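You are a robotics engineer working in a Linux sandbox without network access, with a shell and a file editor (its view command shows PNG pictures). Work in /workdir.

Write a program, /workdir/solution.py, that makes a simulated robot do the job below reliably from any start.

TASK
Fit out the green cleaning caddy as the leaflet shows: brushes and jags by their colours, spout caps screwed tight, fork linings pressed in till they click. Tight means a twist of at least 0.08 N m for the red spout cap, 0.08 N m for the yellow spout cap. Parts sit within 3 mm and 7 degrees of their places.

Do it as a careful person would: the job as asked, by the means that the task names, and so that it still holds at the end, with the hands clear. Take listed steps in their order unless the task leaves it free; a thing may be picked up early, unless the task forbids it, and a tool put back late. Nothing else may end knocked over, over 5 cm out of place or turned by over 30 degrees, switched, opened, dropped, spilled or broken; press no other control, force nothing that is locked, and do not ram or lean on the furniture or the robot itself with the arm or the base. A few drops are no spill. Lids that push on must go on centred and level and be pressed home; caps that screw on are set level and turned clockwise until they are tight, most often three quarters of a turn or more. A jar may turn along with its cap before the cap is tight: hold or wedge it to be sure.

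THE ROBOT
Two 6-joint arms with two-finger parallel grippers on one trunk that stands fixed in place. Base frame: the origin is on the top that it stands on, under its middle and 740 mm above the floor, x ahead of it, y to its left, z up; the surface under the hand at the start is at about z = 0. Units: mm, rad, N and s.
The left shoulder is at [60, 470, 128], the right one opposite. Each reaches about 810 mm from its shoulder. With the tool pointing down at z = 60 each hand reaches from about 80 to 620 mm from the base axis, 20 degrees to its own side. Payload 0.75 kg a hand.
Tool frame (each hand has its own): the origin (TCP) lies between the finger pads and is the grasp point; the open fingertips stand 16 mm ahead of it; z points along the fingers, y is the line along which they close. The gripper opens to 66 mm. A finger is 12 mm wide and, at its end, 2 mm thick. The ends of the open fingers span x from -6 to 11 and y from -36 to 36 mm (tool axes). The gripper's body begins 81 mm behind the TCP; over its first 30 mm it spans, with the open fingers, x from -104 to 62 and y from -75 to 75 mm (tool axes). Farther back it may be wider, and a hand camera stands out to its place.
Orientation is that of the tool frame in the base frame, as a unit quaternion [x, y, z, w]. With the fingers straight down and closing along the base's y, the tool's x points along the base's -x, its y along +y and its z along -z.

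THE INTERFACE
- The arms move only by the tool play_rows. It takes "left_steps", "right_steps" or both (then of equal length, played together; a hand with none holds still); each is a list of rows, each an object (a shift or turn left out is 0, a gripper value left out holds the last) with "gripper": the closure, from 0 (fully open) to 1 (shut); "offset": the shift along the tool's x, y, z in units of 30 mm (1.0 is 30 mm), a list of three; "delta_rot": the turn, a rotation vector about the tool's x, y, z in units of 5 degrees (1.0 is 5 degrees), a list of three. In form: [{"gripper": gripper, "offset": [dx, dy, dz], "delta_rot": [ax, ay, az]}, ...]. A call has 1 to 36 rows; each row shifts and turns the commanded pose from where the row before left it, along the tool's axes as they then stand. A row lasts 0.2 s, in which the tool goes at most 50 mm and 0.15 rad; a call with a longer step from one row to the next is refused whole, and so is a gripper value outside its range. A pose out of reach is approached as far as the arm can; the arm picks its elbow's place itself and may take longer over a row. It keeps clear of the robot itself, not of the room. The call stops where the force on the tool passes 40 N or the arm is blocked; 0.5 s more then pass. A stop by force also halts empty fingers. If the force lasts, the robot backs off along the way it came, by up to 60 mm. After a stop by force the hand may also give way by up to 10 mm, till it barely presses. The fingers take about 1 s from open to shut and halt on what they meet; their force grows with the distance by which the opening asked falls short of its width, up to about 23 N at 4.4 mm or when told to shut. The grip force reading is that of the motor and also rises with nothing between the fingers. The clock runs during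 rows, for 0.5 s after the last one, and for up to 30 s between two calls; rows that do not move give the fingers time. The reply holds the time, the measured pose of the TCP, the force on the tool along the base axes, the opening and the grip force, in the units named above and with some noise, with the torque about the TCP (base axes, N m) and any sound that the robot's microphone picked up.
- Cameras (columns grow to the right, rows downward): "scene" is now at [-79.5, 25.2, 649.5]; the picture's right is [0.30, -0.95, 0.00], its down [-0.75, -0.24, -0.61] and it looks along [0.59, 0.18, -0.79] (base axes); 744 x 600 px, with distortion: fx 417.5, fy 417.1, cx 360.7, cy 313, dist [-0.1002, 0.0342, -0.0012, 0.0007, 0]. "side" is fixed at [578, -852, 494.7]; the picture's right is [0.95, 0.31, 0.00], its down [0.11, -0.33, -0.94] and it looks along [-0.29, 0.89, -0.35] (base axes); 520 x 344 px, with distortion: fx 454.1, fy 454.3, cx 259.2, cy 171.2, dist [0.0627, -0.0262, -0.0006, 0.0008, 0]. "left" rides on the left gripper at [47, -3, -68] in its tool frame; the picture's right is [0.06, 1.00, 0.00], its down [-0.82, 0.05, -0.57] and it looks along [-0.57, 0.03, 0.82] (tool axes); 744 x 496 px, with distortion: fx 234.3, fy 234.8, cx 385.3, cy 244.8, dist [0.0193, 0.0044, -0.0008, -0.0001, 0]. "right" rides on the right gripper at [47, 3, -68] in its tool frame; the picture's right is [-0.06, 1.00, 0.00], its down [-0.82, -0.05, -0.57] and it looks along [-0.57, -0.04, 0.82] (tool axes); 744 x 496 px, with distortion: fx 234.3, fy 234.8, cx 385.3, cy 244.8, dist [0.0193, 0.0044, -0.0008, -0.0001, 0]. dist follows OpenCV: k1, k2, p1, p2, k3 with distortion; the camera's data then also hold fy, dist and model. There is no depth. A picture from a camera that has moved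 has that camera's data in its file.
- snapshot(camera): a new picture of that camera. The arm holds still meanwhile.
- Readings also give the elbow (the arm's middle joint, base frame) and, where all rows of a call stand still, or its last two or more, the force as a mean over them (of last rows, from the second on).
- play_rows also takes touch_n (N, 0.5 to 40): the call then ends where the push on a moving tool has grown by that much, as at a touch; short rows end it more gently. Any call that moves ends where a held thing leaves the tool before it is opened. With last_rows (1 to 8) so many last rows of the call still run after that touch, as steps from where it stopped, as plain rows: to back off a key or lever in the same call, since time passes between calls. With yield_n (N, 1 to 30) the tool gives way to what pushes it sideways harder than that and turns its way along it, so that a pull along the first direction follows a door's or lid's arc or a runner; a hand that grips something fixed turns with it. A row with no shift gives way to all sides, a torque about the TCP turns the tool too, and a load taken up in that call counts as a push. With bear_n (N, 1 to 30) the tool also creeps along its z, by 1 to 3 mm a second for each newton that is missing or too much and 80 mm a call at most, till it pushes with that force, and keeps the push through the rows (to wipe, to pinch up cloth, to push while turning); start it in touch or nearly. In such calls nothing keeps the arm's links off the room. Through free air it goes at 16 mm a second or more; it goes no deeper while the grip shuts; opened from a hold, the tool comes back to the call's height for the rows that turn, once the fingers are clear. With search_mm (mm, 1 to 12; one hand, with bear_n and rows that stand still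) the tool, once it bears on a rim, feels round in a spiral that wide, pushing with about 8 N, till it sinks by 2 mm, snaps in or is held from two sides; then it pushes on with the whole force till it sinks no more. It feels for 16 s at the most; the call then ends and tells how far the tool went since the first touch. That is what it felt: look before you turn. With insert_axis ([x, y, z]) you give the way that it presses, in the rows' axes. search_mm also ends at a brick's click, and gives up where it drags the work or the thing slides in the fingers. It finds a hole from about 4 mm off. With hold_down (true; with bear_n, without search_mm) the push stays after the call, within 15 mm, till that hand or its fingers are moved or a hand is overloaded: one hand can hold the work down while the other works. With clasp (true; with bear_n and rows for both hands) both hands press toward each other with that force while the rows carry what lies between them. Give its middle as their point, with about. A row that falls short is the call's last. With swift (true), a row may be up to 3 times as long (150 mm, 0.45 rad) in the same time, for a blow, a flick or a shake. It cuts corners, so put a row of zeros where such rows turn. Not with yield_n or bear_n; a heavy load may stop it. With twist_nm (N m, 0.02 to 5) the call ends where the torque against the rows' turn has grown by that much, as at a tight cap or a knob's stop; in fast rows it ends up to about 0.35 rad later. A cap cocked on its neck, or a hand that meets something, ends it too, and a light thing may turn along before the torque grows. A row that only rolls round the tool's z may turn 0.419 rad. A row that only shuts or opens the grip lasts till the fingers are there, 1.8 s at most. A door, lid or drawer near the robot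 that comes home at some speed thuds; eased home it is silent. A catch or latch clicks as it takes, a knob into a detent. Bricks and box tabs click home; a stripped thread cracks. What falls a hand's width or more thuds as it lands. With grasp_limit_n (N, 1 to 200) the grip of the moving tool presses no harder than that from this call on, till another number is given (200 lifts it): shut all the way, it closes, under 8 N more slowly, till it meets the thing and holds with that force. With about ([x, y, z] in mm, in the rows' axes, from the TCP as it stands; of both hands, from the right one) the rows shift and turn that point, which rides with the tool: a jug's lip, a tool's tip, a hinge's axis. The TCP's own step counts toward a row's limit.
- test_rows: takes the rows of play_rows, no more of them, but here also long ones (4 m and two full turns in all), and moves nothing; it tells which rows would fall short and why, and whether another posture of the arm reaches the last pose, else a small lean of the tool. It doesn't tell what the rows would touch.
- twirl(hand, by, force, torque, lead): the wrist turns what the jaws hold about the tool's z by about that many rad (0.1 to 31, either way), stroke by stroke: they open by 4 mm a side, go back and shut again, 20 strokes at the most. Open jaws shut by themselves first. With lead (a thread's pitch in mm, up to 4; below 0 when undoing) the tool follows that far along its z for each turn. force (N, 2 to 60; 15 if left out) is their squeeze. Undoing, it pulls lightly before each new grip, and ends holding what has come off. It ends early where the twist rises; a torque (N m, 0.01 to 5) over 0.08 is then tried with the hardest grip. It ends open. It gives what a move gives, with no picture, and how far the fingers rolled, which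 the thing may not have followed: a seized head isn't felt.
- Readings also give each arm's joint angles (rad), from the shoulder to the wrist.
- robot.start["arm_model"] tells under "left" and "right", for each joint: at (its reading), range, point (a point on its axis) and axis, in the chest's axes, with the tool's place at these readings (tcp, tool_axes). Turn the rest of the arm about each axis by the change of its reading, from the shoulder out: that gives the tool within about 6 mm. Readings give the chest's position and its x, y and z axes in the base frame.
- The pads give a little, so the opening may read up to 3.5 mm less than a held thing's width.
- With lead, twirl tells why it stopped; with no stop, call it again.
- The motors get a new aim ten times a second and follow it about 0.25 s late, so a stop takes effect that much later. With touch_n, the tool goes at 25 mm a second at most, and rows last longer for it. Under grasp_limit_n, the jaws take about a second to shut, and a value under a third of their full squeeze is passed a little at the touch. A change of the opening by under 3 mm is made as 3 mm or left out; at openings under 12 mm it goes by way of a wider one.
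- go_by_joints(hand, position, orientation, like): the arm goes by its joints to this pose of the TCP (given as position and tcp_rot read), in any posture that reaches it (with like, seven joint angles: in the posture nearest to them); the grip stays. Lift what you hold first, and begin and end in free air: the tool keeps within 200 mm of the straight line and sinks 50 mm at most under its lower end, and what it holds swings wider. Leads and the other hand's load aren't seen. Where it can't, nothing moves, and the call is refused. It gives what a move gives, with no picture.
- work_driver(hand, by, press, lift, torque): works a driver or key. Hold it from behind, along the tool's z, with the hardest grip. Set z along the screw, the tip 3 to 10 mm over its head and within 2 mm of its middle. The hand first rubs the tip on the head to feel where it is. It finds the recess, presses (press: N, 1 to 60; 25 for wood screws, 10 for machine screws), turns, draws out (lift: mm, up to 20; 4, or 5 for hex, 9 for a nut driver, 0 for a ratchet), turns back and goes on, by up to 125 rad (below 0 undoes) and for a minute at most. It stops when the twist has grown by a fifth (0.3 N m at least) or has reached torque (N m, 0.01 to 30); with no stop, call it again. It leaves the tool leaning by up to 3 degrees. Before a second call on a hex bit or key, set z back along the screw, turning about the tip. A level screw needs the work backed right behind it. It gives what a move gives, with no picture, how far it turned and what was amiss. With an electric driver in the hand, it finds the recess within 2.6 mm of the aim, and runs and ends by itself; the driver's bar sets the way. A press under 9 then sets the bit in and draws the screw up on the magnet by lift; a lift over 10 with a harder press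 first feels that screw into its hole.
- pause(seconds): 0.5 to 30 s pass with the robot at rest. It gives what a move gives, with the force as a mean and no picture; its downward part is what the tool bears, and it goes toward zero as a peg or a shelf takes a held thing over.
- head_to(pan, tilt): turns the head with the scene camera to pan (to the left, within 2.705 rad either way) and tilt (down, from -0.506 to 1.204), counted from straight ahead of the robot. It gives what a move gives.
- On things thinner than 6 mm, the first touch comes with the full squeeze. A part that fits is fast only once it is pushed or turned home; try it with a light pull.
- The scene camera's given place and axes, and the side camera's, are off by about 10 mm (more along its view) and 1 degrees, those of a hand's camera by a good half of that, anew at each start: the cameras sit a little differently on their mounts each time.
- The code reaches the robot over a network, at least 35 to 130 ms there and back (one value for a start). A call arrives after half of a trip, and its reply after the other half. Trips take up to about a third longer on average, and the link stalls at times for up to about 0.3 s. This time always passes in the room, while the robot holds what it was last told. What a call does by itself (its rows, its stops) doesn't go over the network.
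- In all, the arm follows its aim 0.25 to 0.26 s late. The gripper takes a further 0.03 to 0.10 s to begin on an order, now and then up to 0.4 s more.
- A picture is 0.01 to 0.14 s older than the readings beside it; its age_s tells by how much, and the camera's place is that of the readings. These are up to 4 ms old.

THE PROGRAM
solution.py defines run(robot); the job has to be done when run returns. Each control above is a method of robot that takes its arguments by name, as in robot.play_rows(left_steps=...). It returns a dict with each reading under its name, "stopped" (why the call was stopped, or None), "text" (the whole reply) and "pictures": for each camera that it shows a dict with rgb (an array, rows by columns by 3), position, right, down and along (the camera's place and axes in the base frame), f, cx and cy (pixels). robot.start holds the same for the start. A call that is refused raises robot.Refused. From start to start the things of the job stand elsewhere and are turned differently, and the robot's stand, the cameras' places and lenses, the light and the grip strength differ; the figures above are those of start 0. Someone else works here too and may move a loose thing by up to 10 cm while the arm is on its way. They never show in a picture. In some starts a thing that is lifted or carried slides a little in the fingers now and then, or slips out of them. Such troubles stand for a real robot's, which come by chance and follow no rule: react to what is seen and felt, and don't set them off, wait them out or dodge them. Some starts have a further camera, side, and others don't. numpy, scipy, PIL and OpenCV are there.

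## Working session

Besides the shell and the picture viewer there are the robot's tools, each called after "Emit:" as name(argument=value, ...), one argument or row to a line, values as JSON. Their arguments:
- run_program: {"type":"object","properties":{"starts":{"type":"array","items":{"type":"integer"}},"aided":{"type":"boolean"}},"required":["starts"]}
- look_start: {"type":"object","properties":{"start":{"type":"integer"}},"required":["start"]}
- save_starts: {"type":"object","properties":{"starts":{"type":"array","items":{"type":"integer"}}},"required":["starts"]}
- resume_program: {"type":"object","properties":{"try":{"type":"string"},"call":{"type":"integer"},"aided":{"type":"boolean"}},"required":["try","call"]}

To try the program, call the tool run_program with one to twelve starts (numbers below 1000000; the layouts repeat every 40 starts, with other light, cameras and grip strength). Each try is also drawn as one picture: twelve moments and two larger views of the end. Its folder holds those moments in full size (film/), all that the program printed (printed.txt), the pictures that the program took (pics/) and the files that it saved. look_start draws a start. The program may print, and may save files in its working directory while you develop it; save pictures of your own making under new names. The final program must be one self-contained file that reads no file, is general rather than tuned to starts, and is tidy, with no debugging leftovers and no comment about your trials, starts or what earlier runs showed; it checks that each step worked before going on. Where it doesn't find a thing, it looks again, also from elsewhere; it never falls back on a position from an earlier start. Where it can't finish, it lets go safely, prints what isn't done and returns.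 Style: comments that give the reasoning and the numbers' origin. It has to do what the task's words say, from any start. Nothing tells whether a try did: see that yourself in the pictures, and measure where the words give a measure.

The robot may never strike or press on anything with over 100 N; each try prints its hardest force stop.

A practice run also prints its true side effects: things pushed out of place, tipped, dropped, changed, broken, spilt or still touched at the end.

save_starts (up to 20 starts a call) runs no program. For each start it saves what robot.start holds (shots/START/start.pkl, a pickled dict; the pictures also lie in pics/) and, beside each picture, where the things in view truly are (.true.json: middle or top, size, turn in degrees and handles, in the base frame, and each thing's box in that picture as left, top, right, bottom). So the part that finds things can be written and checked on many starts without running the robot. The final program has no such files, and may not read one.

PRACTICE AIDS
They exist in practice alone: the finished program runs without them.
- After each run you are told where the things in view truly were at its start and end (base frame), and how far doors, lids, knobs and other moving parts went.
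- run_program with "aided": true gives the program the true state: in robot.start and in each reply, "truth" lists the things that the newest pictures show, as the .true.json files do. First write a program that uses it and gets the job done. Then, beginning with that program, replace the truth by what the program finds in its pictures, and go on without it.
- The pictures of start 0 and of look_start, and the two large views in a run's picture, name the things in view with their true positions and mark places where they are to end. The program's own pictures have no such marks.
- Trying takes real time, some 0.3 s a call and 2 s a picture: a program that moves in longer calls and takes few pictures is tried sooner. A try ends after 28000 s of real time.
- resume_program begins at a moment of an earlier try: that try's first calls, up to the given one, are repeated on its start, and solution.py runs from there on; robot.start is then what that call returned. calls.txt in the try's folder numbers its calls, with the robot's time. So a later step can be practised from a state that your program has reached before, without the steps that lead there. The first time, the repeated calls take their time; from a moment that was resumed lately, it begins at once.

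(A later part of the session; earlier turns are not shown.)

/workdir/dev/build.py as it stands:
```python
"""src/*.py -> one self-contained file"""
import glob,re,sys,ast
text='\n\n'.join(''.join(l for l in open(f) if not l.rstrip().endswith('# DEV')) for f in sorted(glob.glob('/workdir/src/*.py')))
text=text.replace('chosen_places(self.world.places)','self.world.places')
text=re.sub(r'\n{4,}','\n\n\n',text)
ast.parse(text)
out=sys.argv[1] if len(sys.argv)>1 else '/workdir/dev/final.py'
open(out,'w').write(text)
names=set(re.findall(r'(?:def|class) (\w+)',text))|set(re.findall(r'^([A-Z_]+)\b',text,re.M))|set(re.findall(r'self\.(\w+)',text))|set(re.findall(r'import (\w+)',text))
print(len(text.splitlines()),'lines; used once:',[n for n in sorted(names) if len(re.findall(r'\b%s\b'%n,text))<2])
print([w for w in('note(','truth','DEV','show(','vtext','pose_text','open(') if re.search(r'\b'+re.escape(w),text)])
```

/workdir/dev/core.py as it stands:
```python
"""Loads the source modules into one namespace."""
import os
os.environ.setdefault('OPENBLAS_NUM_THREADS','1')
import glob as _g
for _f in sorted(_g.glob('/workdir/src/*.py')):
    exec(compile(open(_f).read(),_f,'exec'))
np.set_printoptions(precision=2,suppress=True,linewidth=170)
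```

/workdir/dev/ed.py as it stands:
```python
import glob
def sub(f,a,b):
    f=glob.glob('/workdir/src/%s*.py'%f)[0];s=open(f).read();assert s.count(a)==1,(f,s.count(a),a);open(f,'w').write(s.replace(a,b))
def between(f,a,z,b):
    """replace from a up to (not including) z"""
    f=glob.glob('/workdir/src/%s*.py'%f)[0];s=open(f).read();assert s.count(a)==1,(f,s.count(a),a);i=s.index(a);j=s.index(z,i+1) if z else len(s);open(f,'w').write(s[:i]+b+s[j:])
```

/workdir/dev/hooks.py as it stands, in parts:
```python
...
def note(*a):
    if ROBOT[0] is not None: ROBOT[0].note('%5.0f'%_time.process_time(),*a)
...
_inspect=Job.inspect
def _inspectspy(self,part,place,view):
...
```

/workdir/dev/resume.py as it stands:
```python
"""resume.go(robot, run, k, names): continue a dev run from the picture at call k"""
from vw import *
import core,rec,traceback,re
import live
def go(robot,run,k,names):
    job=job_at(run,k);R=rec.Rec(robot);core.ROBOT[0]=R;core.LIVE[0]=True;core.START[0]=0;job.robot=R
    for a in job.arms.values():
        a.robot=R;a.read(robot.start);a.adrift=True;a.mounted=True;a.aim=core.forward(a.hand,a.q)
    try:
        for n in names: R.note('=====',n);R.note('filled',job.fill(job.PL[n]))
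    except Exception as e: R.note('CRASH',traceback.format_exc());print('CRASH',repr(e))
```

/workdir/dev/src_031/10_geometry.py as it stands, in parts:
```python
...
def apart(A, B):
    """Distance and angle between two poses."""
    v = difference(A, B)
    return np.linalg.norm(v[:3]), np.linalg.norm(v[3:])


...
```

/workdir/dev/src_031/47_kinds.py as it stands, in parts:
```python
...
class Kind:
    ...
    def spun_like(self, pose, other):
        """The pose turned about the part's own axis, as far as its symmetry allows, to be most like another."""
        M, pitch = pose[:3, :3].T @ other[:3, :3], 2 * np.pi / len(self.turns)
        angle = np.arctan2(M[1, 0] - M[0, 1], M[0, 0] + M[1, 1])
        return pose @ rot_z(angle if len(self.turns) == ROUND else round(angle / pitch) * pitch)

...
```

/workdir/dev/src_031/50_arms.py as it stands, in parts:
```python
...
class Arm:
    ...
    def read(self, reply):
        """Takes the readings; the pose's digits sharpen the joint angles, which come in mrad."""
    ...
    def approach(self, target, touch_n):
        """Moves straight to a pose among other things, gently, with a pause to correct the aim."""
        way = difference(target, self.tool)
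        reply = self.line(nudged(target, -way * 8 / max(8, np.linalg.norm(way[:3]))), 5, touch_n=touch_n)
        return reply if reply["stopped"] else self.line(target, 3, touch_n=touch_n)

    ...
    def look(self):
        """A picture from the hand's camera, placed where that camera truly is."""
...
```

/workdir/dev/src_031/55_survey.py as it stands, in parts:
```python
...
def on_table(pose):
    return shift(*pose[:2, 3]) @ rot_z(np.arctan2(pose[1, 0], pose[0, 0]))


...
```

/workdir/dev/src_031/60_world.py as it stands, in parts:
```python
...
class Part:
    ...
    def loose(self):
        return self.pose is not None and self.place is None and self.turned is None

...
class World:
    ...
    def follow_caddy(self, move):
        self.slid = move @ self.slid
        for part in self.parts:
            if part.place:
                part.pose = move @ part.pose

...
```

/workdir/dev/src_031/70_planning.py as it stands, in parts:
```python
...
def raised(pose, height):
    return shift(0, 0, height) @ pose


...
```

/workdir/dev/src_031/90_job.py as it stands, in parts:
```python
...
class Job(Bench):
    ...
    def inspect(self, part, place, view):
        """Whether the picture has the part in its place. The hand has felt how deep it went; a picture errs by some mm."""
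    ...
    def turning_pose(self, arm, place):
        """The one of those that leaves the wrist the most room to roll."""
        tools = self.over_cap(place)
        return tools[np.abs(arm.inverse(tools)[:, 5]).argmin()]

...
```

```bash
cd /workdir/dev; cat > /tmp/e.py <<'EOF'
from ed import sub
sub('90', '''        """Moves in gently, and once more after a stop; tells if the tool has got there."""
        for _ in range(2):
            if not arm.approach(target, self.TOUCH)["stopped"]:
                break
        return apart(arm.tool, target)[0] < 4
''', '''        """Moves in gently, and once more if a stop or the joints' friction left it short; tells if the tool has got there."""
        for _ in range(2):
            if not arm.approach(target, self.TOUCH)["stopped"] and apart(arm.tool, target)[0] < 4:
                break
        return apart(arm.tool, target)[0] < 4
''')
sub('90', '''    def inspect(self, part, place, view):
        """Whether the picture has the part in its place. The hand has felt how deep it went; a picture errs by some mm."""
        goal = place.kind.spun_like(self.goal(place), part.pose)
''', '''    def inspect(self, part, goal, view):
        """Whether the picture has the part at its goal. The hand has felt how deep it went; a picture errs by some mm."""
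        goal = part.kind.spun_like(goal, part.pose)
''')
sub('90', '''        target, goal = self.turning_pose(arm, place), self.goal(place)
        part.pose, part.lean, part.views = goal, LOOSE, []
        view = self.look(arm, [part])
        if not walked and self.inspect(part, place, view):
''', '''        drawn_down = min(part.turned * CAP_PITCH / (2 * np.pi), 4)  # the thread has 6 mm, part of which the cap drops when set on
        target, goal = self.turning_pose(arm, place), raised(self.goal(place), -drawn_down)
        part.pose, part.lean, part.views = goal, LOOSE, []
        view = self.look(arm, [part])
        if not walked and self.inspect(part, goal, view):
''')
sub('90', "elif not self.inspect(part, place, view):", "elif not self.inspect(part, self.goal(place), view):")
sub('60', '''            if level and loose.support > max(0.8, fit.support + (-0.02 if far else 0.05)):
                if np.hypot(*loose.x[:2]) > 4.5 and (loose.support > 0.93 or fit.support < 0.5):
                    note("  SLID")  # DEV
                    self.follow_caddy(on_table(loose.pose) @ inv(self.caddy))
                fit = loose
''', '''            if level and loose.support > max(0.8, fit.support + (-0.02 if far else 0.05)):
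                if np.hypot(*loose.x[:2]) < 4.5:
                    fit = loose
                elif loose.support > 0.93 or fit.support < 0.5:
                    note("  SLID")  # DEV
                    self.follow_caddy(on_table(loose.pose) @ inv(self.caddy))
                    fit = loose
''')
EOF
PYTHONPATH=. python3 /tmp/e.py; grep -n "inspect(" ../src/*.py hooks.py resume.py; cat only.json tests.json; cat solution_live.py; diff solution_live.py ../solution.py && echo same; grep -h "loose" ../runs/031_*/log.txt ../runs/028_*/log.txt | wc -l
```

```text
../src/90_job.py:206:    def inspect(self, part, goal, view):
../src/90_job.py:251:        if not walked and self.inspect(part, goal, view):
../src/90_job.py:323:        elif not self.inspect(part, self.goal(place), view):
hooks.py:67:    ok=_inspect(self,part,place,view)
{}
{}
import sys
sys.path.insert(0,'/workdir/dev')
import live
def run(robot): live.live(robot)
same
139
```

```bash
cd /workdir; grep -h -B1 "  loose" runs/031_*/log.txt runs/028_*/log.txt | grep -v '^--' | paste - - | python3 -c "
import sys,re
for l in sys.stdin:
    m=re.findall(r'(trim|loose) ([\d.]+) (\d+) \[([^\]]*)\] \[([^\]]*)\]',l)
    if len(m)!=2: continue
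    a,b=m
    xa=[float(v) for v in a[3].split()]; xb=[float(v) for v in b[3].split()]; rb=[float(v) for v in b[4].split()]
    import math
    if math.hypot(*xb[:2])>4.0 and float(b[1])>0.8: print(l.split()[0],a[1],a[2],xa,'|',b[1],b[2],xb,rb)
"
```

```text
932 0.71 341 [-0.28, -0.88, -0.27] | 0.82 288 [-0.58, 10.11, -1.44] [-0.36, -0.73, 0.09]
530 0.75 230 [0.14, -0.97, -0.54] | 0.81 223 [-0.99, -7.39, -1.92] [-0.09, 0.13, 0.05]
965 0.73 167 [0.64, 1.34, -0.19] | 0.82 168 [3.91, 3.25, 0.37] [-0.08, 0.21, -0.13]
1047 0.83 330 [0.07, -3.21, -0.12] | 0.88 328 [0.3, -4.33, 0.84] [0.3, 0.44, 0.05]
251 0.57 372 [-0.5, 2.31, -1.0] | 0.83 378 [-1.41, 4.95, -2.39] [0.07, -1.75, -0.06]
309 0.63 344 [-0.9, -0.52, -0.08] | 1.00 319 [-1.69, -5.28, -0.07] [0.04, 0.01, 0.13]
```

```bash
cd /workdir/dev; sed -n 55,90p hooks.py; cat live.py | head -80
```

```text
_screw=Job.screw_tight;_count=collections.Counter()
def _once(name,n=1):
    _count[name]+=_test(name);return _test(name) and _count[name]==n
def _screwspy(self,arm,part,place):
    global THREAD
    keep=THREAD
    if _once('undo'): THREAD=30.
    try: return _screw(self,arm,part,place)
    finally: THREAD=keep
Job.screw_tight=_screwspy
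_inspect=Job.inspect
def _inspectspy(self,part,place,view):
    ok=_inspect(self,part,place,view)
    if place.fix=='screw':
        if _once('blind1') or _once('blind2',2): return False
        if _once('lift',2) or _once('lift0'):
            arm=self.arms['left'];note('TEST lifts the bottle');arm.open_to(CAP_OPENING);T=self.turning_pose(arm,place)
            self.go(arm,backed_off(T));arm.line(T,6);arm.open_to(0);arm.line(raised(T,75),8)
            arm.line(shift(30,-130,75)@T,15);arm.line(shift(30,-130,-4)@T,8);arm.open_to(CAP_OPENING);arm.withdraw(arm.tool)
            if _test('topple'): arm.open_to(0);arm.line(shift(30,-170,50)@T,15);arm.line(shift(30,-170,-5)@T,10);arm.line(shift(-30,-125,-5)@T,10) if 0 else arm.line(shift(30,-125,-5)@T,6);arm.line(raised(arm.tool,60));arm.open_to(CAP_OPENING)
            raise Setback('test')
    return ok
Job.inspect=_inspectspy
_insert=Job.insert
def _insertspy(self,arm,place,pose):
    if _once('drop '+place.kind.name):
        note('TEST drops');T=self.world.bench@shift(-20,290,70)@turn(np.array([.0,.5,0]))@rot_z(START[0])
        P=min((T@t for t in place.kind.turns),key=lambda P:posture_cost(arm,(P@inv(arm.grip))[None])[0])
        self.go(arm,P@inv(arm.grip));arm.open_to(50);arm.open_to(0);self.check_hold(arm)
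    return _insert(self,arm,place,pose)
Job.insert=_insertspy
_travel=Arm.travel;_rows=Arm.rows;_slipped=set();_rng=[None];_slip=[None]
def _travelspy(self,stops):
    if _rng[0] is None: _rng[0]=np.random.default_rng(START[0])
    key=self.held and id(self.held)
    if self.held and key not in _slipped and _test('slips'):
from core import *
import core,rec,os,re,traceback
exec(open('/workdir/dev/hooks.py').read(),core.__dict__)
def go(robot,start):
    core.ROBOT[0]=robot;core.load_truth(start);core.START[0]=start
    try: core.run(robot)
    except Exception as e:
        robot.note('CRASH',traceback.format_exc());print('CRASH',repr(e)[:100])
def live(robot):
    core.LIVE[0]=True
    go(rec.Rec(robot),int(re.search(r'start(\d+)',os.getcwd()).group(1)))
VIEWS={}
def replay(run,upto=10**9,quiet=False):
    r=rec.Replay(run,upto);r.quiet=quiet;core.ROBOT[0]=r;core.START[0]=int(re.search(r"start(\d+)",run).group(1));core.load_truth(core.START[0]);job=core.Job(r)
    VIEWS.clear();look=core.Arm.look
    def spy(self):
        v=look(self);VIEWS[r.n]=v;return v
    core.Arm.look=spy
    try: job.run()
    except r.End: pass
    except core.Setback as e: print('Setback',e)
    finally: core.Arm.look=look
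    return job
```

```bash
cd /workdir/dev; python3 - <<'EOF'
s=open('hooks.py').read()
s=s.replace('''def _inspectspy(self,part,place,view):
    ok=_inspect(self,part,place,view)
    if place.fix=='screw':''','''def _inspectspy(self,part,goal,view):
    ok=_inspect(self,part,goal,view)
    place=next(p for p in self.world.places if p.kind is part.kind)
    if place.fix=='screw':''')
open('hooks.py','w').write(s)
EOF
python3 -c "import live; print('ok')"; python3 build.py /tmp/b.py; python3 -c "
import runpy; m=runpy.run_path('/tmp/b.py'); print(m['run'])"
```

```text
ok
2549 lines; used once: ['numpy']
[]
<function run at 0x7f15adc01260>
```

Emit:
run_program(
  starts=[156,157,158,159,160,161,162,163,164,165,166,167],
  aided=true,
)

```text
start 156: the program ran to its end; ended at 1557 s after 1142 calls; force stops 0; side effects: none; picture: runs/032_start156/film.png
truly, at the start (base frame, mm): caddy fork middle [445.0, 375.0, 85.0], turned -90.0 degrees; caddy fork middle [445.0, 445.0, 85.0], turned -90.0 degrees; three colour tip block middle [232.0, 500.0, 32.0], turned -165.0 degrees; red bore brush middle [455.0, 112.0, 56.0], turned -90.0 degrees; yellow bore brush middle [455.0, 280.0, 56.0], turned -90.0 degrees; blue bore brush middle [455.0, 56.0, 56.0], turned -90.0 degrees; red patch jag middle [455.0, 0.0, 47.0], turned -90.0 degrees; yellow patch jag middle [455.0, 168.0, 47.0], turned -90.0 degrees; blue patch jag middle [455.0, 224.0, 47.0], turned -90.0 degrees; square solvent bottle middle [503.0, -250.0, 55.0], turned 111.0 degrees; square oil bottle middle [545.0, -127.0, 40.0], turned -112.0 degrees; patch tin middle [218.0, -252.0, 27.0], turned 135.0 degrees; wooden rod handle middle [410.0, -255.0, 71.0], turned -90.0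 degrees; brass rod guide middle [494.0, -157.0, 27.0], turned -78.0 degrees; orange fork lining middle [501.0, 531.0, 25.0], turned 30.0 degrees; orange fork lining middle [408.0, 538.0, 25.0], turned 42.0 degrees
truly, at the end (base frame, mm): caddy fork middle [310.0, 302.0, 90.0], turned -90.0 degrees; caddy fork middle [311.0, -23.0, 90.0], turned -90.0 degrees; three colour tip block middle [279.0, 216.0, 42.0], turned -90.0 degrees; red bore brush middle [294.0, 251.0, 86.0], turned 96.0 degrees; yellow bore brush middle [294.0, 216.0, 86.0], turned 50.0 degrees; blue bore brush middle [294.0, 181.0, 86.0], turned 104.0 degrees; red patch jag middle [264.0, 251.0, 77.0], turned -27.0 degrees; yellow patch jag middle [264.0, 216.0, 77.0], turned 1.0 degrees; blue patch jag middle [264.0, 181.0, 77.0], turned -122.0 degrees; square solvent bottle middle [348.0, 100.0, 61.0], turned 92.0 degrees; square oil bottle middle [280.0, 38.0, 58.0], turned 2.0 degrees; patch tin middle [273.0, 112.0, 43.0], turned -124.0 degrees; wooden rod handle middle [352.0, 245.0, 75.0], turned 166.0 degrees; brass rod guide middle [352.0, 185.0, 57.0], turned -67.0 degrees; orange fork lining middle [311.0, -23.0, 142.0], turned -90.0 degrees; orange fork lining middle [310.0, 302.0, 142.0], turned 90.0 degrees
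/workdir/src/30_pictures.py:109: RuntimeWarning: divide by zero encountered in divide
  ratios = np.stack(np.meshgrid(levels, levels, levels, indexing="ij"), -1).reshape(-1, 3) / white
/workdir/src/30_pictures.py:114: RuntimeWarning: invalid value encountered in divide
  self.suits = np.sqrt(likely / likely.max(0)).astype(np.float16)
The caddy is fitted out.

start 157: the program ran to its end; ended at 1421 s after 1021 calls; force stops 0; side effects: none; picture: runs/032_start157/film.png
truly, at the start (base frame, mm): caddy fork middle [445.0, 425.0, 85.0], turned -90.0 degrees; caddy fork middle [445.0, 495.0, 85.0], turned -90.0 degrees; three colour tip block middle [263.0, 550.0, 32.0], turned -124.0 degrees; red bore brush middle [455.0, 162.0, 56.0], turned -90.0 degrees; yellow bore brush middle [455.0, 330.0, 56.0], turned -90.0 degrees; blue bore brush middle [455.0, 106.0, 56.0], turned -90.0 degrees; red patch jag middle [455.0, 50.0, 47.0], turned -90.0 degrees; yellow patch jag middle [455.0, 218.0, 47.0], turned -90.0 degrees; blue patch jag middle [455.0, 274.0, 47.0], turned -90.0 degrees; square solvent bottle middle [496.0, -140.0, 55.0], turned -64.0 degrees; square oil bottle middle [538.0, -72.0, 40.0], turned -19.0 degrees; patch tin middle [176.0, 125.0, 22.0], turned 5.0 degrees; wooden rod handle middle [410.0, -205.0, 71.0], turned -90.0 degrees; brass rod guide middle [236.0, -18.0, 27.0], turned 18.0 degrees; orange fork lining middle [455.0, 580.0, 34.0], turned -90.0 degrees; orange fork lining middle [370.0, 580.0, 34.0], turned -90.0 degrees
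truly, at the end (base frame, mm): caddy fork middle [311.0, 352.0, 90.0], turned -90.0 degrees; caddy fork middle [311.0, 28.0, 90.0], turned 90.0 degrees; three colour tip block middle [279.0, 265.0, 42.0], turned -90.0 degrees; red bore brush middle [293.0, 299.0, 86.0], turned 109.0 degrees; yellow bore brush middle [293.0, 265.0, 86.0], turned -7.0 degrees; blue bore brush middle [294.0, 230.0, 86.0], turned 99.0 degrees; red patch jag middle [263.0, 300.0, 77.0], turned 68.0 degrees; yellow patch jag middle [264.0, 265.0, 77.0], turned 42.0 degrees; blue patch jag middle [264.0, 230.0, 77.0], turned -146.0 degrees; square solvent bottle middle [348.0, 150.0, 61.0], turned 1.0 degrees; square oil bottle middle [281.0, 88.0, 58.0], turned 1.0 degrees; patch tin middle [275.0, 162.0, 43.0], turned -130.0 degrees; wooden rod handle middle [352.0, 296.0, 75.0], turned -74.0 degrees; brass rod guide middle [353.0, 235.0, 57.0], turned -123.0 degrees; orange fork lining middle [311.0, 28.0, 142.0], turned -90.0 degrees; orange fork lining middle [311.0, 352.0, 142.0], turned 90.0 degrees
The caddy is fitted out.

start 158: the program ran to its end; ended at 1672 s after 1209 calls; force stops 0; side effects: none; picture: runs/032_start158/film.png
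truly, at the start (base frame, mm): caddy fork middle [445.0, 525.0, 85.0], turned -90.0 degrees; caddy fork middle [445.0, 595.0, 85.0], turned -90.0 degrees; three colour tip block middle [234.0, 640.0, 32.0], turned -5.0 degrees; red bore brush middle [455.0, 262.0, 56.0], turned -90.0 degrees; yellow bore brush middle [455.0, 430.0, 56.0], turned -90.0 degrees; blue bore brush middle [455.0, 206.0, 56.0], turned -90.0 degrees; red patch jag middle [455.0, 150.0, 47.0], turned -90.0 degrees; yellow patch jag middle [455.0, 318.0, 47.0], turned -90.0 degrees; blue patch jag middle [455.0, 374.0, 47.0], turned -90.0 degrees; square solvent bottle middle [586.0, 77.0, 25.0], turned -90.0 degrees; square oil bottle middle [470.0, -61.0, 52.0], turned -112.0 degrees; patch tin middle [232.0, -42.0, 27.0], turned -63.0 degrees; wooden rod handle middle [410.0, -105.0, 71.0], turned -90.0 degrees; brass rod guide middle [166.0, 91.0, 9.0], turned 82.0 degrees; orange fork lining middle [359.0, 656.0, 25.0], turned -17.0 degrees; red spout cap middle [417.0, 73.0, 26.0], turned 175.0 degrees
truly, at the end (base frame, mm): caddy fork middle [310.0, 452.0, 90.0], turned -90.0 degrees; caddy fork middle [310.0, 127.0, 90.0], turned -90.0 degrees; three colour tip block middle [277.0, 365.0, 42.0], turned -90.0 degrees; red bore brush middle [292.0, 400.0, 86.0], turned -85.0 degrees; yellow bore brush middle [292.0, 365.0, 86.0], turned 33.0 degrees; blue bore brush middle [292.0, 330.0, 86.0], turned 89.0 degrees; red patch jag middle [262.0, 400.0, 77.0], turned -60.0 degrees; yellow patch jag middle [262.0, 365.0, 77.0], turned -113.0 degrees; blue patch jag middle [262.0, 331.0, 77.0], turned 46.0 degrees; square solvent bottle middle [348.0, 250.0, 61.0], turned -91.0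 degrees; square oil bottle middle [280.0, 188.0, 58.0], turned -90.0 degrees; patch tin middle [273.0, 261.0, 43.0], turned -4.0 degrees; wooden rod handle middle [352.0, 394.0, 75.0], turned 96.0 degrees; brass rod guide middle [352.0, 335.0, 57.0], turned -112.0 degrees; orange fork lining middle [310.0, 127.0, 142.0], turned 90.0 degrees; orange fork lining middle [310.0, 452.0, 142.0], turned -90.0 degrees
The caddy is fitted out.

start 159: the program ran to its end; ended at 1327 s after 1022 calls; force stops 0; side effects: none; picture: runs/032_start159/film.png
truly, at the start (base frame, mm): caddy fork middle [445.0, 525.0, 85.0], turned -90.0 degrees; caddy fork middle [445.0, 595.0, 85.0], turned -90.0 degrees; three colour tip block middle [175.0, 631.0, 29.0], turned -56.0 degrees; red bore brush middle [455.0, 262.0, 56.0], turned -90.0 degrees; yellow bore brush middle [455.0, 430.0, 56.0], turned -90.0 degrees; blue bore brush middle [455.0, 206.0, 56.0], turned -90.0 degrees; red patch jag middle [455.0, 150.0, 47.0], turned -90.0 degrees; yellow patch jag middle [455.0, 318.0, 47.0], turned -90.0 degrees; blue patch jag middle [455.0, 374.0, 47.0], turned -90.0 degrees; square solvent bottle middle [128.0, -17.0, 22.0], turned 179.0 degrees; square oil bottle middle [479.0, -68.0, 52.0], turned -87.0 degrees; patch tin middle [255.0, -40.0, 27.0], turned -108.0 degrees; wooden rod handle middle [410.0, -105.0, 71.0], turned -90.0 degrees; brass rod guide middle [444.0, 21.0, 27.0], turned 49.0 degrees; orange fork lining middle [476.0, 709.0, 25.0], turned 81.0 degrees; orange fork lining middle [345.0, 694.0, 25.0], turned 46.0 degrees
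truly, at the end (base frame, mm): caddy fork middle [310.0, 452.0, 90.0], turned -90.0 degrees; caddy fork middle [310.0, 128.0, 90.0], turned -90.0 degrees; three colour tip block middle [278.0, 365.0, 42.0], turned -90.0 degrees; red bore brush middle [293.0, 399.0, 86.0], turned 140.0 degrees; yellow bore brush middle [293.0, 365.0, 86.0], turned 50.0 degrees; blue bore brush middle [292.0, 330.0, 86.0], turned 108.0 degrees; red patch jag middle [263.0, 400.0, 77.0], turned -51.0 degrees; yellow patch jag middle [263.0, 365.0, 77.0], turned 34.0 degrees; blue patch jag middle [262.0, 329.0, 77.0], turned -134.0 degrees; square solvent bottle middle [348.0, 250.0, 61.0], turned -91.0 degrees; square oil bottle middle [280.0, 188.0, 58.0], turned 91.0 degrees; patch tin middle [274.0, 261.0, 43.0], turned -33.0 degrees; wooden rod handle middle [352.0, 395.0, 75.0], turned 53.0 degrees; brass rod guide middle [352.0, 335.0, 57.0], turned 111.0 degrees; orange fork lining middle [310.0, 128.0, 142.0], turned -90.0 degrees; orange fork lining middle [310.0, 452.0, 142.0], turned -90.0 degrees
The caddy is fitted out.

start 160: the program ran to its end; ended at 1289 s after 984 calls; force stops 0; side effects: none; picture: runs/032_start160/film.png
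truly, at the start (base frame, mm): caddy fork middle [445.0, 425.0, 85.0], turned -90.0 degrees; caddy fork middle [445.0, 495.0, 85.0], turned -90.0 degrees; three colour tip block middle [227.0, 493.0, 32.0], turned -166.0 degrees; red bore brush middle [455.0, 162.0, 56.0], turned -90.0 degrees; yellow bore brush middle [455.0, 330.0, 56.0], turned -90.0 degrees; blue bore brush middle [455.0, 106.0, 56.0], turned -90.0 degrees; red patch jag middle [455.0, 50.0, 47.0], turned -90.0 degrees; yellow patch jag middle [455.0, 218.0, 47.0], turned -90.0 degrees; blue patch jag middle [455.0, 274.0, 47.0], turned -90.0 degrees; square solvent bottle middle [231.0, -71.0, 55.0], turned -107.0 degrees; square oil bottle middle [475.0, -184.0, 52.0], turned -140.0 degrees; patch tin middle [171.0, 110.0, 21.0], turned 17.0 degrees; wooden rod handle middle [410.0, -205.0, 71.0], turned -90.0 degrees; brass rod guide middle [533.0, -136.0, 15.0], turned -124.0 degrees; orange fork lining middle [455.0, 580.0, 34.0], turned -90.0 degrees; orange fork lining middle [370.0, 580.0, 34.0], turned -90.0 degrees
truly, at the end (base frame, mm): caddy fork middle [310.0, 352.0, 90.0], turned -90.0 degrees; caddy fork middle [311.0, 28.0, 90.0], turned 90.0 degrees; three colour tip block middle [278.0, 265.0, 42.0], turned -89.0 degrees; red bore brush middle [293.0, 300.0, 86.0], turned -31.0 degrees; yellow bore brush middle [293.0, 266.0, 86.0], turned 70.0 degrees; blue bore brush middle [293.0, 231.0, 86.0], turned 103.0 degrees; red patch jag middle [263.0, 300.0, 77.0], turned -52.0 degrees; yellow patch jag middle [263.0, 266.0, 77.0], turned 25.0 degrees; blue patch jag middle [263.0, 231.0, 77.0], turned 20.0 degrees; square solvent bottle middle [348.0, 150.0, 61.0],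 turned 1.0 degrees; square oil bottle middle [280.0, 88.0, 58.0], turned -91.0 degrees; patch tin middle [274.0, 162.0, 43.0], turned -123.0 degrees; wooden rod handle middle [353.0, 295.0, 75.0], turned -88.0 degrees; brass rod guide middle [352.0, 235.0, 57.0], turned 23.0 degrees; orange fork lining middle [311.0, 28.0, 142.0], turned 90.0 degrees; orange fork lining middle [310.0, 352.0, 142.0], turned -90.0 degrees
The caddy is fitted out.

start 161: the program ran to its end; ended at 1397 s after 1035 calls; force stops 0; side effects: none; picture: runs/032_start161/film.png
truly, at the start (base frame, mm): caddy fork middle [445.0, 425.0, 85.0], turned -90.0 degrees; caddy fork middle [445.0, 495.0, 85.0], turned -90.0 degrees; three colour tip block middle [271.0, 579.0, 32.0], turned 8.0 degrees; red bore brush middle [455.0, 162.0, 56.0], turned -90.0 degrees; yellow bore brush middle [455.0, 330.0, 56.0], turned -90.0 degrees; blue bore brush middle [455.0, 106.0, 56.0], turned -90.0 degrees; red patch jag middle [455.0, 50.0, 47.0], turned -90.0 degrees; yellow patch jag middle [455.0, 218.0, 47.0], turned -90.0 degrees; blue patch jag middle [455.0, 274.0, 47.0], turned -90.0 degrees; square solvent bottle middle [446.0, -69.0, 55.0], turned 19.0 degrees; square oil bottle middle [600.0, -129.0, 17.0], turned -8.0 degrees; patch tin middle [209.0, -72.0, 27.0], turned -18.0 degrees; wooden rod handle middle [410.0, -205.0, 71.0], turned -90.0 degrees; brass rod guide middle [326.0, -163.0, 27.0], turned -84.0 degrees; orange fork lining middle [488.0, 573.0, 25.0], turned 41.0 degrees; orange fork lining middle [383.0, 561.0, 25.0], turned 103.0 degrees
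truly, at the end (base frame, mm): caddy fork middle [311.0, 352.0, 90.0], turned -90.0 degrees; caddy fork middle [311.0, 28.0, 90.0], turned -90.0 degrees; three colour tip block middle [278.0, 265.0, 42.0], turned -89.0 degrees; red bore brush middle [292.0, 301.0, 86.0], turned -75.0 degrees; yellow bore brush middle [293.0, 266.0, 86.0], turned 125.0 degrees; blue bore brush middle [293.0, 231.0, 86.0], turned 103.0 degrees; red patch jag middle [263.0, 300.0, 77.0], turned 163.0 degrees; yellow patch jag middle [263.0, 265.0, 77.0], turned -141.0 degrees; blue patch jag middle [263.0, 230.0, 77.0], turned 61.0 degrees; square solvent bottle middle [348.0, 150.0, 61.0], turned -178.0 degrees; square oil bottle middle [280.0, 88.0, 58.0], turned 0.0 degrees; patch tin middle [273.0, 162.0, 43.0], turned 76.0 degrees; wooden rod handle middle [352.0, 296.0, 75.0], turned -75.0 degrees; brass rod guide middle [352.0, 235.0, 57.0], turned 174.0 degrees; orange fork lining middle [311.0, 28.0, 142.0], turned -90.0 degrees; orange fork lining middle [311.0, 352.0, 142.0], turned 90.0 degrees
The caddy is fitted out.

start 162: the program ran to its end; ended at 1331 s after 976 calls; force stops 0; side effects: none; picture: runs/032_start162/film.png
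truly, at the start (base frame, mm): caddy fork middle [445.0, 425.0, 85.0], turned -90.0 degrees; caddy fork middle [445.0, 495.0, 85.0], turned -90.0 degrees; three colour tip block middle [250.0, 522.0, 32.0], turned -25.0 degrees; red bore brush middle [455.0, 162.0, 56.0], turned -90.0 degrees; yellow bore brush middle [455.0, 330.0, 56.0], turned -90.0 degrees; blue bore brush middle [455.0, 106.0, 56.0], turned -90.0 degrees; red patch jag middle [455.0, 50.0, 47.0], turned -90.0 degrees; yellow patch jag middle [455.0, 218.0, 47.0], turned -90.0 degrees; blue patch jag middle [455.0, 274.0, 47.0], turned -90.0 degrees; square solvent bottle middle [480.0, -13.0, 55.0], turned 94.0 degrees; square oil bottle middle [196.0, -91.0, 52.0], turned 173.0 degrees; patch tin middle [476.0, -163.0, 27.0], turned 45.0 degrees; wooden rod handle middle [410.0, -205.0, 71.0], turned -90.0 degrees; brass rod guide middle [206.0, 27.0, 27.0], turned -168.0 degrees; orange fork lining middle [514.0, 559.0, 22.0], turned 0.0 degrees; orange fork lining middle [351.0, 520.0, 25.0], turned 138.0 degrees
truly, at the end (base frame, mm): caddy fork middle [310.0, 352.0, 90.0], turned -90.0 degrees; caddy fork middle [310.0, 27.0, 90.0], turned -90.0 degrees; three colour tip block middle [278.0, 266.0, 42.0], turned -90.0 degrees; red bore brush middle [293.0, 301.0, 86.0], turned 123.0 degrees; yellow bore brush middle [294.0, 265.0, 86.0], turned 64.0 degrees; blue bore brush middle [293.0, 231.0, 86.0], turned 97.0 degrees; red patch jag middle [263.0, 301.0, 77.0], turned -119.0 degrees; yellow patch jag middle [263.0, 266.0, 77.0], turned -106.0 degrees; blue patch jag middle [264.0, 231.0, 77.0], turned 45.0 degrees; square solvent bottle middle [349.0, 150.0, 61.0], turned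 -90.0 degrees; square oil bottle middle [280.0, 88.0, 58.0], turned 1.0 degrees; patch tin middle [274.0, 161.0, 43.0], turned 44.0 degrees; wooden rod handle middle [352.0, 295.0, 75.0], turned -174.0 degrees; brass rod guide middle [352.0, 235.0, 57.0], turned -157.0 degrees; orange fork lining middle [310.0, 27.0, 142.0], turned 90.0 degrees; orange fork lining middle [310.0, 352.0, 142.0], turned 90.0 degrees
The caddy is fitted out.

start 163: the program ran to its end; ended at 1568 s after 1127 calls; force stops 0; side effects: none; picture: runs/032_start163/film.png
truly, at the start (base frame, mm): caddy fork middle [445.0, 475.0, 85.0], turned -90.0 degrees; caddy fork middle [445.0, 545.0, 85.0], turned -90.0 degrees; three colour tip block middle [222.0, 614.0, 32.0], turned 111.0 degrees; red bore brush middle [455.0, 212.0, 56.0], turned -90.0 degrees; yellow bore brush middle [455.0, 380.0, 56.0], turned -90.0 degrees; blue bore brush middle [455.0, 156.0, 56.0], turned -90.0 degrees; red patch jag middle [455.0, 100.0, 47.0], turned -90.0 degrees; yellow patch jag middle [455.0, 268.0, 47.0], turned -90.0 degrees; blue patch jag middle [455.0, 324.0, 47.0], turned -90.0 degrees; square solvent bottle middle [101.0, 160.0, 22.0], turned -106.0 degrees; square oil bottle middle [566.0, -51.0, 17.0], turned 64.0 degrees; patch tin middle [211.0, -109.0, 27.0], turned 84.0 degrees; wooden rod handle middle [410.0, -155.0, 71.0], turned -90.0 degrees; brass rod guide middle [500.0, -60.0, 27.0], turned 0.0 degrees; orange fork lining middle [404.0, 642.0, 25.0], turned 112.0 degrees; orange fork lining middle [334.0, 571.0, 25.0], turned -7.0 degrees
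truly, at the end (base frame, mm): caddy fork middle [311.0, 402.0, 90.0], turned -90.0 degrees; caddy fork middle [310.0, 78.0, 90.0], turned -90.0 degrees; three colour tip block middle [278.0, 314.0, 42.0], turned -90.0 degrees; red bore brush middle [293.0, 349.0, 86.0], turned -74.0 degrees; yellow bore brush middle [294.0, 314.0, 86.0], turned 33.0 degrees; blue bore brush middle [293.0, 280.0, 86.0], turned -170.0 degrees; red patch jag middle [264.0, 349.0, 77.0], turned -46.0 degrees; yellow patch jag middle [263.0, 315.0, 77.0], turned -11.0 degrees; blue patch jag middle [263.0, 279.0, 77.0], turned 165.0 degrees; square solvent bottle middle [348.0, 200.0, 61.0], turned 2.0 degrees; square oil bottle middle [280.0, 138.0, 58.0], turned 0.0 degrees; patch tin middle [273.0, 213.0, 43.0], turned -170.0 degrees; wooden rod handle middle [351.0, 345.0, 75.0], turned 79.0 degrees; brass rod guide middle [352.0, 285.0, 57.0], turned 98.0 degrees; orange fork lining middle [310.0, 78.0, 142.0], turned 90.0 degrees; orange fork lining middle [311.0, 402.0, 142.0], turned -90.0 degrees
The caddy is fitted out.

start 164: the program ran to its end; ended at 1516 s after 1055 calls; force stops 0; side effects: none; picture: runs/032_start164/film.png
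truly, at the start (base frame, mm): caddy fork middle [445.0, 425.0, 85.0], turned -90.0 degrees; caddy fork middle [445.0, 495.0, 85.0], turned -90.0 degrees; three colour tip block middle [327.0, 444.0, 32.0], turned -113.0 degrees; red bore brush middle [455.0, 162.0, 56.0], turned -90.0 degrees; yellow bore brush middle [455.0, 330.0, 56.0], turned -90.0 degrees; blue bore brush middle [455.0, 106.0, 56.0], turned -90.0 degrees; red patch jag middle [455.0, 50.0, 47.0], turned -90.0 degrees; yellow patch jag middle [455.0, 218.0, 47.0], turned -90.0 degrees; blue patch jag middle [455.0, 274.0, 47.0], turned -90.0 degrees; square solvent bottle middle [468.0, -175.0, 55.0], turned -76.0 degrees; square oil bottle middle [527.0, -52.0, 40.0], turned -173.0 degrees; patch tin middle [208.0, -161.0, 27.0], turned 114.0 degrees; wooden rod handle middle [410.0, -205.0, 71.0], turned -90.0 degrees; brass rod guide middle [393.0, -55.0, 27.0], turned 171.0 degrees; orange fork lining middle [475.0, 573.0, 25.0], turned 100.0 degrees; orange fork lining middle [364.0, 559.0, 25.0], turned 86.0 degrees
truly, at the end (base frame, mm): caddy fork middle [310.0, 352.0, 90.0], turned -90.0 degrees; caddy fork middle [310.0, 27.0, 90.0], turned 90.0 degrees; three colour tip block middle [279.0, 264.0, 42.0], turned -90.0 degrees; red bore brush middle [294.0, 299.0, 86.0], turned -75.0 degrees; yellow bore brush middle [294.0, 264.0, 86.0], turned 54.0 degrees; blue bore brush middle [294.0, 229.0, 86.0], turned 92.0 degrees; red patch jag middle [264.0, 299.0, 77.0], turned 14.0 degrees; yellow patch jag middle [264.0, 265.0, 77.0], turned -17.0 degrees; blue patch jag middle [264.0, 229.0, 77.0], turned 64.0 degrees; square solvent bottle middle [348.0, 150.0, 61.0], turned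 -179.0 degrees; square oil bottle middle [280.0, 88.0, 58.0], turned -90.0 degrees; patch tin middle [273.0, 161.0, 43.0], turned -91.0 degrees; wooden rod handle middle [352.0, 295.0, 75.0], turned -74.0 degrees; brass rod guide middle [352.0, 234.0, 57.0], turned -131.0 degrees; orange fork lining middle [310.0, 27.0, 142.0], turned 90.0 degrees; orange fork lining middle [310.0, 352.0, 142.0], turned 90.0 degrees
The caddy is fitted out.

start 165: the program ran to its end; ended at 1397 s after 1002 calls; force stops 0; side effects: none; picture: runs/032_start165/film.png
truly, at the start (base frame, mm): caddy fork middle [445.0, 425.0, 85.0], turned -90.0 degrees; caddy fork middle [445.0, 495.0, 85.0], turned -90.0 degrees; three colour tip block middle [168.0, 181.0, 28.0], turned -114.0 degrees; red bore brush middle [455.0, 162.0, 56.0], turned -90.0 degrees; yellow bore brush middle [455.0, 330.0, 56.0], turned -90.0 degrees; blue bore brush middle [455.0, 106.0, 56.0], turned -90.0 degrees; red patch jag middle [455.0, 50.0, 47.0], turned -90.0 degrees; yellow patch jag middle [455.0, 218.0, 47.0], turned -90.0 degrees; blue patch jag middle [455.0, 274.0, 47.0], turned -90.0 degrees; square solvent bottle middle [442.0, -20.0, 55.0], turned -54.0 degrees; square oil bottle middle [261.0, -75.0, 52.0], turned 44.0 degrees; patch tin middle [167.0, 2.0, 15.0], turned -84.0 degrees; wooden rod handle middle [410.0, -205.0, 71.0], turned -90.0 degrees; brass rod guide middle [369.0, -185.0, 27.0], turned -149.0 degrees; orange fork lining middle [475.0, 592.0, 25.0], turned -48.0 degrees; orange fork lining middle [328.0, 599.0, 25.0], turned 111.0 degrees
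truly, at the end (base frame, mm): caddy fork middle [310.0, 351.0, 90.0], turned -90.0 degrees; caddy fork middle [310.0, 28.0, 90.0], turned 90.0 degrees; three colour tip block middle [278.0, 264.0, 42.0], turned -90.0 degrees; red bore brush middle [292.0, 299.0, 86.0], turned -17.0 degrees; yellow bore brush middle [292.0, 264.0, 86.0], turned 66.0 degrees; blue bore brush middle [292.0, 229.0, 86.0], turned 118.0 degrees; red patch jag middle [263.0, 299.0, 77.0], turned 168.0 degrees; yellow patch jag middle [262.0, 264.0, 77.0], turned 170.0 degrees; blue patch jag middle [262.0, 230.0, 77.0], turned -3.0 degrees; square solvent bottle middle [349.0, 150.0, 61.0], turned 90.0 degrees; square oil bottle middle [280.0, 88.0, 58.0], turned -1.0 degrees; patch tin middle [273.0, 161.0, 43.0], turned -98.0 degrees; wooden rod handle middle [352.0, 295.0, 75.0], turned -99.0 degrees; brass rod guide middle [352.0, 235.0, 57.0], turned -14.0 degrees; orange fork lining middle [310.0, 28.0, 142.0], turned -90.0 degrees; orange fork lining middle [310.0, 351.0, 142.0], turned -90.0 degrees
The caddy is fitted out.

start 166: the program ran to its end; ended at 1261 s after 931 calls; force stops 0; side effects: none; picture: runs/032_start166/film.png
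truly, at the start (base frame, mm): caddy fork middle [445.0, 425.0, 85.0], turned -90.0 degrees; caddy fork middle [445.0, 495.0, 85.0], turned -90.0 degrees; three colour tip block middle [310.0, 449.0, 32.0], turned -114.0 degrees; red bore brush middle [455.0, 162.0, 56.0], turned -90.0 degrees; yellow bore brush middle [455.0, 330.0, 56.0], turned -90.0 degrees; blue bore brush middle [455.0, 106.0, 56.0], turned -90.0 degrees; red patch jag middle [455.0, 50.0, 47.0], turned -90.0 degrees; yellow patch jag middle [455.0, 218.0, 47.0], turned -90.0 degrees; blue patch jag middle [455.0, 274.0, 47.0], turned -90.0 degrees; square solvent bottle middle [552.0, -127.0, 43.0], turned 163.0 degrees; square oil bottle middle [319.0, -212.0, 52.0], turned -107.0 degrees; patch tin middle [197.0, -83.0, 27.0], turned -153.0 degrees; wooden rod handle middle [410.0, -205.0, 71.0], turned -90.0 degrees; brass rod guide middle [413.0, 70.0, 27.0], turned 150.0 degrees; orange fork lining middle [455.0, 580.0, 34.0], turned -90.0 degrees; orange fork lining middle [392.0, 542.0, 25.0], turned -115.0 degrees
truly, at the end (base frame, mm): caddy fork middle [310.0, 351.0, 90.0], turned -90.0 degrees; caddy fork middle [311.0, 28.0, 90.0], turned -90.0 degrees; three colour tip block middle [278.0, 264.0, 42.0], turned -90.0 degrees; red bore brush middle [293.0, 299.0, 86.0], turned 121.0 degrees; yellow bore brush middle [293.0, 264.0, 86.0], turned 34.0 degrees; blue bore brush middle [293.0, 229.0, 86.0], turned 97.0 degrees; red patch jag middle [263.0, 299.0, 77.0], turned 13.0 degrees; yellow patch jag middle [263.0, 264.0, 77.0], turned -6.0 degrees; blue patch jag middle [263.0, 229.0, 77.0], turned 1.0 degrees; square solvent bottle middle [348.0, 150.0, 61.0], turned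 -1.0 degrees; square oil bottle middle [280.0, 88.0, 58.0], turned 0.0 degrees; patch tin middle [275.0, 161.0, 43.0], turned 169.0 degrees; wooden rod handle middle [351.0, 295.0, 75.0], turned -103.0 degrees; brass rod guide middle [352.0, 234.0, 57.0], turned 147.0 degrees; orange fork lining middle [311.0, 28.0, 142.0], turned 90.0 degrees; orange fork lining middle [310.0, 351.0, 142.0], turned -90.0 degrees
The caddy is fitted out.

start 167: the program ran to its end; ended at 1451 s after 1089 calls; force stops 0; side effects: none; picture: runs/032_start167/film.png
truly, at the start (base frame, mm): caddy fork middle [445.0, 425.0, 85.0], turned -90.0 degrees; caddy fork middle [445.0, 495.0, 85.0], turned -90.0 degrees; three colour tip block middle [231.0, 508.0, 32.0], turned 123.0 degrees; red bore brush middle [455.0, 162.0, 56.0], turned -90.0 degrees; yellow bore brush middle [455.0, 330.0, 56.0], turned -90.0 degrees; blue bore brush middle [455.0, 106.0, 56.0], turned -90.0 degrees; red patch jag middle [455.0, 50.0, 47.0], turned -90.0 degrees; yellow patch jag middle [455.0, 218.0, 47.0], turned -90.0 degrees; blue patch jag middle [455.0, 274.0, 47.0], turned -90.0 degrees; square solvent bottle middle [390.0, -45.0, 55.0], turned 0.0 degrees; square oil bottle middle [584.0, -133.0, 17.0], turned -106.0 degrees; patch tin middle [172.0, -130.0, 21.0], turned 33.0 degrees; wooden rod handle middle [410.0, -205.0, 71.0], turned -90.0 degrees; brass rod guide middle [255.0, -182.0, 27.0], turned -105.0 degrees; orange fork lining middle [456.0, 609.0, 25.0], turned 76.0 degrees; orange fork lining middle [369.0, 537.0, 25.0], turned 72.0 degrees
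truly, at the end (base frame, mm): caddy fork middle [310.0, 352.0, 90.0], turned -90.0 degrees; caddy fork middle [309.0, 28.0, 90.0], turned 90.0 degrees; three colour tip block middle [278.0, 266.0, 42.0], turned -90.0 degrees; red bore brush middle [293.0, 301.0, 86.0], turned 115.0 degrees; yellow bore brush middle [293.0, 266.0, 86.0], turned 23.0 degrees; blue bore brush middle [292.0, 231.0, 86.0], turned 117.0 degrees; red patch jag middle [263.0, 301.0, 77.0], turned 167.0 degrees; yellow patch jag middle [263.0, 266.0, 77.0], turned -174.0 degrees; blue patch jag middle [263.0, 231.0, 77.0], turned 62.0 degrees; square solvent bottle middle [347.0, 150.0, 61.0], turned 179.0 degrees; square oil bottle middle [279.0, 88.0, 58.0], turned 91.0 degrees; patch tin middle [274.0, 163.0, 43.0], turned -34.0 degrees; wooden rod handle middle [351.0, 296.0, 75.0], turned -73.0 degrees; brass rod guide middle [352.0, 235.0, 57.0], turned -20.0 degrees; orange fork lining middle [309.0, 28.0, 142.0], turned 90.0 degrees; orange fork lining middle [310.0, 352.0, 142.0], turned -91.0 degrees
The caddy is fitted out.
```

```bash
cd /workdir/dev; W=1200 ./sb.sh 032; sed -n 60,150p ../src/30_pictures.py
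```

```text
156: 
157: 122 brass guide slipped out of the fingers
158: 179 brass guide slipped out of the fingers; 184 brass guide can't be gripped where it lies; 233 brass guide does not sit in its place; 247 fingers did not close on the brass guide as they should x2; 559 solvent bottle does not show between the fingers; 1062 fork lining is no longer where it was; 1144 fork lining slipped out of the fingers
159: 366 solvent bottle is no longer where it was; 825 arm can't go that way
160: 90 tip block slipped out of the fingers; 161 brass guide is no longer where it was
161: 347 yellow brush does not sit in its place; 355 yellow brush is no longer where it was
162: 
163: 106 tip block is no longer where it was x2
164: 224 yellow jag does not show between the fingers
165: 
166: 
167: 91 tip block slipped out of the fingers; 485 oil bottle is no longer where it was; 657 there is no clear way
        rgb = np.asarray(picture["rgb"])[..., :3]
        self.f, self.centre = float(picture["f"]), np.array([picture["cx"], picture["cy"]], float)
        self.size = rgb.shape[1::-1]
        xs, ys, self.valid = undistortion(self.size, self.f, picture.get("fy", self.f), *self.centre, *picture.get("dist", np.zeros(5)))
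        self.rgb = cv2.remap(rgb, xs, ys, cv2.INTER_CUBIC, borderMode=cv2.BORDER_REPLICATE)
        axes = np.array([picture["right"], picture["down"], picture["along"]], float).T
        self.camera = shift(*picture["position"])
        self.camera[:3, :3] = Rotation.from_matrix(axes).as_matrix()
        self.blockers = []  # (solid, pose in the camera's frame) of what rides with the camera

    @property
    def eye(self):
        return self.camera[:3, 3]

    def pixels(self, local):
        """Pixels of points given in the camera's frame."""
        return self.centre + self.f * local[..., :2] / np.maximum(local[..., 2:], 1.0)

    def project(self, points):
        return self.pixels(apply(inv(self.camera), points))

    def rays(self, uv):
        uv = np.asarray(uv, float)
        local = np.concatenate([(uv - self.centre) / self.f, np.ones(uv.shape[:-1] + (1,))], -1)
        return unit(local @ self.camera[:3, :3].T)

    def on_level(self, uv, z):
        """Where the rays through these pixels meet the level z."""
        rays = self.rays(uv)
        return self.eye + rays * (z - self.camera[2, 3]) / np.minimum(rays[..., 2:], -1e-3)

    def shows(self, points, others=(), margin=1.0):
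        """Which points lie in the picture with nothing known in front of them."""
        local = apply(inv(self.camera), points)
        u, v = self.indices(self.pixels(local))
        shown = (local[:, 2] > 15) & self.valid[v, u]
        blockers = [(solid, self.camera @ pose) for solid, pose in self.blockers] + list(others)
        shown[shown] = in_sight(self.eye, points[shown], blockers, margin)
        return shown

    def sample(self, uv, image=None):
        """The picture's values at a two-dimensional array of pixels."""
        uv = uv.astype(np.float32)
        return cv2.remap(self.rgb if image is None else image, uv[..., 0], uv[..., 1], cv2.INTER_LINEAR,
                         borderMode=cv2.BORDER_REPLICATE).astype(np.float32)

    def balance(self, white):
        """Given the mat's colour in this picture, rates how well each pixel suits each colour."""
        levels = np.arange(4, 256, 8.0)
        ratios = np.stack(np.meshgrid(levels, levels, levels, indexing="ij"), -1).reshape(-1, 3) / white
        logs = np.log(np.c_[ratios, ratios.mean(1)] + 0.12)  # the 0.12 tames the grain of dark pixels
        features = np.c_[logs[:, 0] - logs[:, 1], logs[:, 1] - logs[:, 2], logs[:, 3]]
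        likely = np.array([(1 + (((features - mean) / scatter) ** 2).sum(1) / 8) ** -5.5 / np.prod(scatter)
                           for mean, scatter in PALETTE.values()])
        self.suits = np.sqrt(likely / likely.max(0)).astype(np.float16)
        self.codes = ((cv2.GaussianBlur(self.rgb, (0, 0), 0.7) >> 3) @ (1024, 32, 1)).astype(np.uint16)

    def in_colour(self, uv, colours):
        """How well the pixels at samples (the last axis) suit the samples' colours, from 0 to 1."""
        u, v = self.indices(uv)
        return self.suits[colours, self.codes[v, u]].astype(np.float32)

    def mask(self, colour):
        """The pixels that clearly have this colour."""
        return (self.suits[COLOURS.index(colour)] > 0.7).view(np.uint8)[self.codes]

    def indices(self, uv):
        return (np.clip(uv[..., k] + 0.5, 0, self.size[k] - 1).astype(int) for k in (0, 1))

    def on_edges(self, uv, across, blur):
        """How well samples (the last axis) lie on edges of their own direction, from 0 to 1."""
        index = np.round(np.arctan2(across[:, 1], across[:, 0]) * 8 / np.pi).astype(int) % 8
        u, v = self.indices(uv)
        return np.exp(-0.5 * (np.arange(256) / 8 / blur) ** 2).astype(np.float32)[edge_distance(self)[index, v, u]]


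def in_the_way(views, centre, radius, obstacles):
    """Those of some (solid, pose) pairs that may hide a part of this ball in one of the views."""
    points = np.vstack([np.linspace(centre, view.eye, 25) for view in views])
    return [(solid, pose) for solid, pose in obstacles if solid.distance(apply(inv(pose), points)).min() < radius + 8]


class Outline:
    """The edge samples of a solid that a view should show, and the edges found across them."""

    def __init__(self, view, solid, pose, others=(), limit=400):
        self.view = view
        shown = solid.seen_from(apply(inv(pose), view.eye))
        shown = shown[view.shows(apply(pose, solid.edges.points[shown]), others)]
        ends = [view.project(apply(pose, solid.edges.points[shown] + s * solid.edges.spans[shown])) for s in (-0.5, 0.5)]
        # Samples are thinned to an even pitch in the picture, 3 px at the closest.
```

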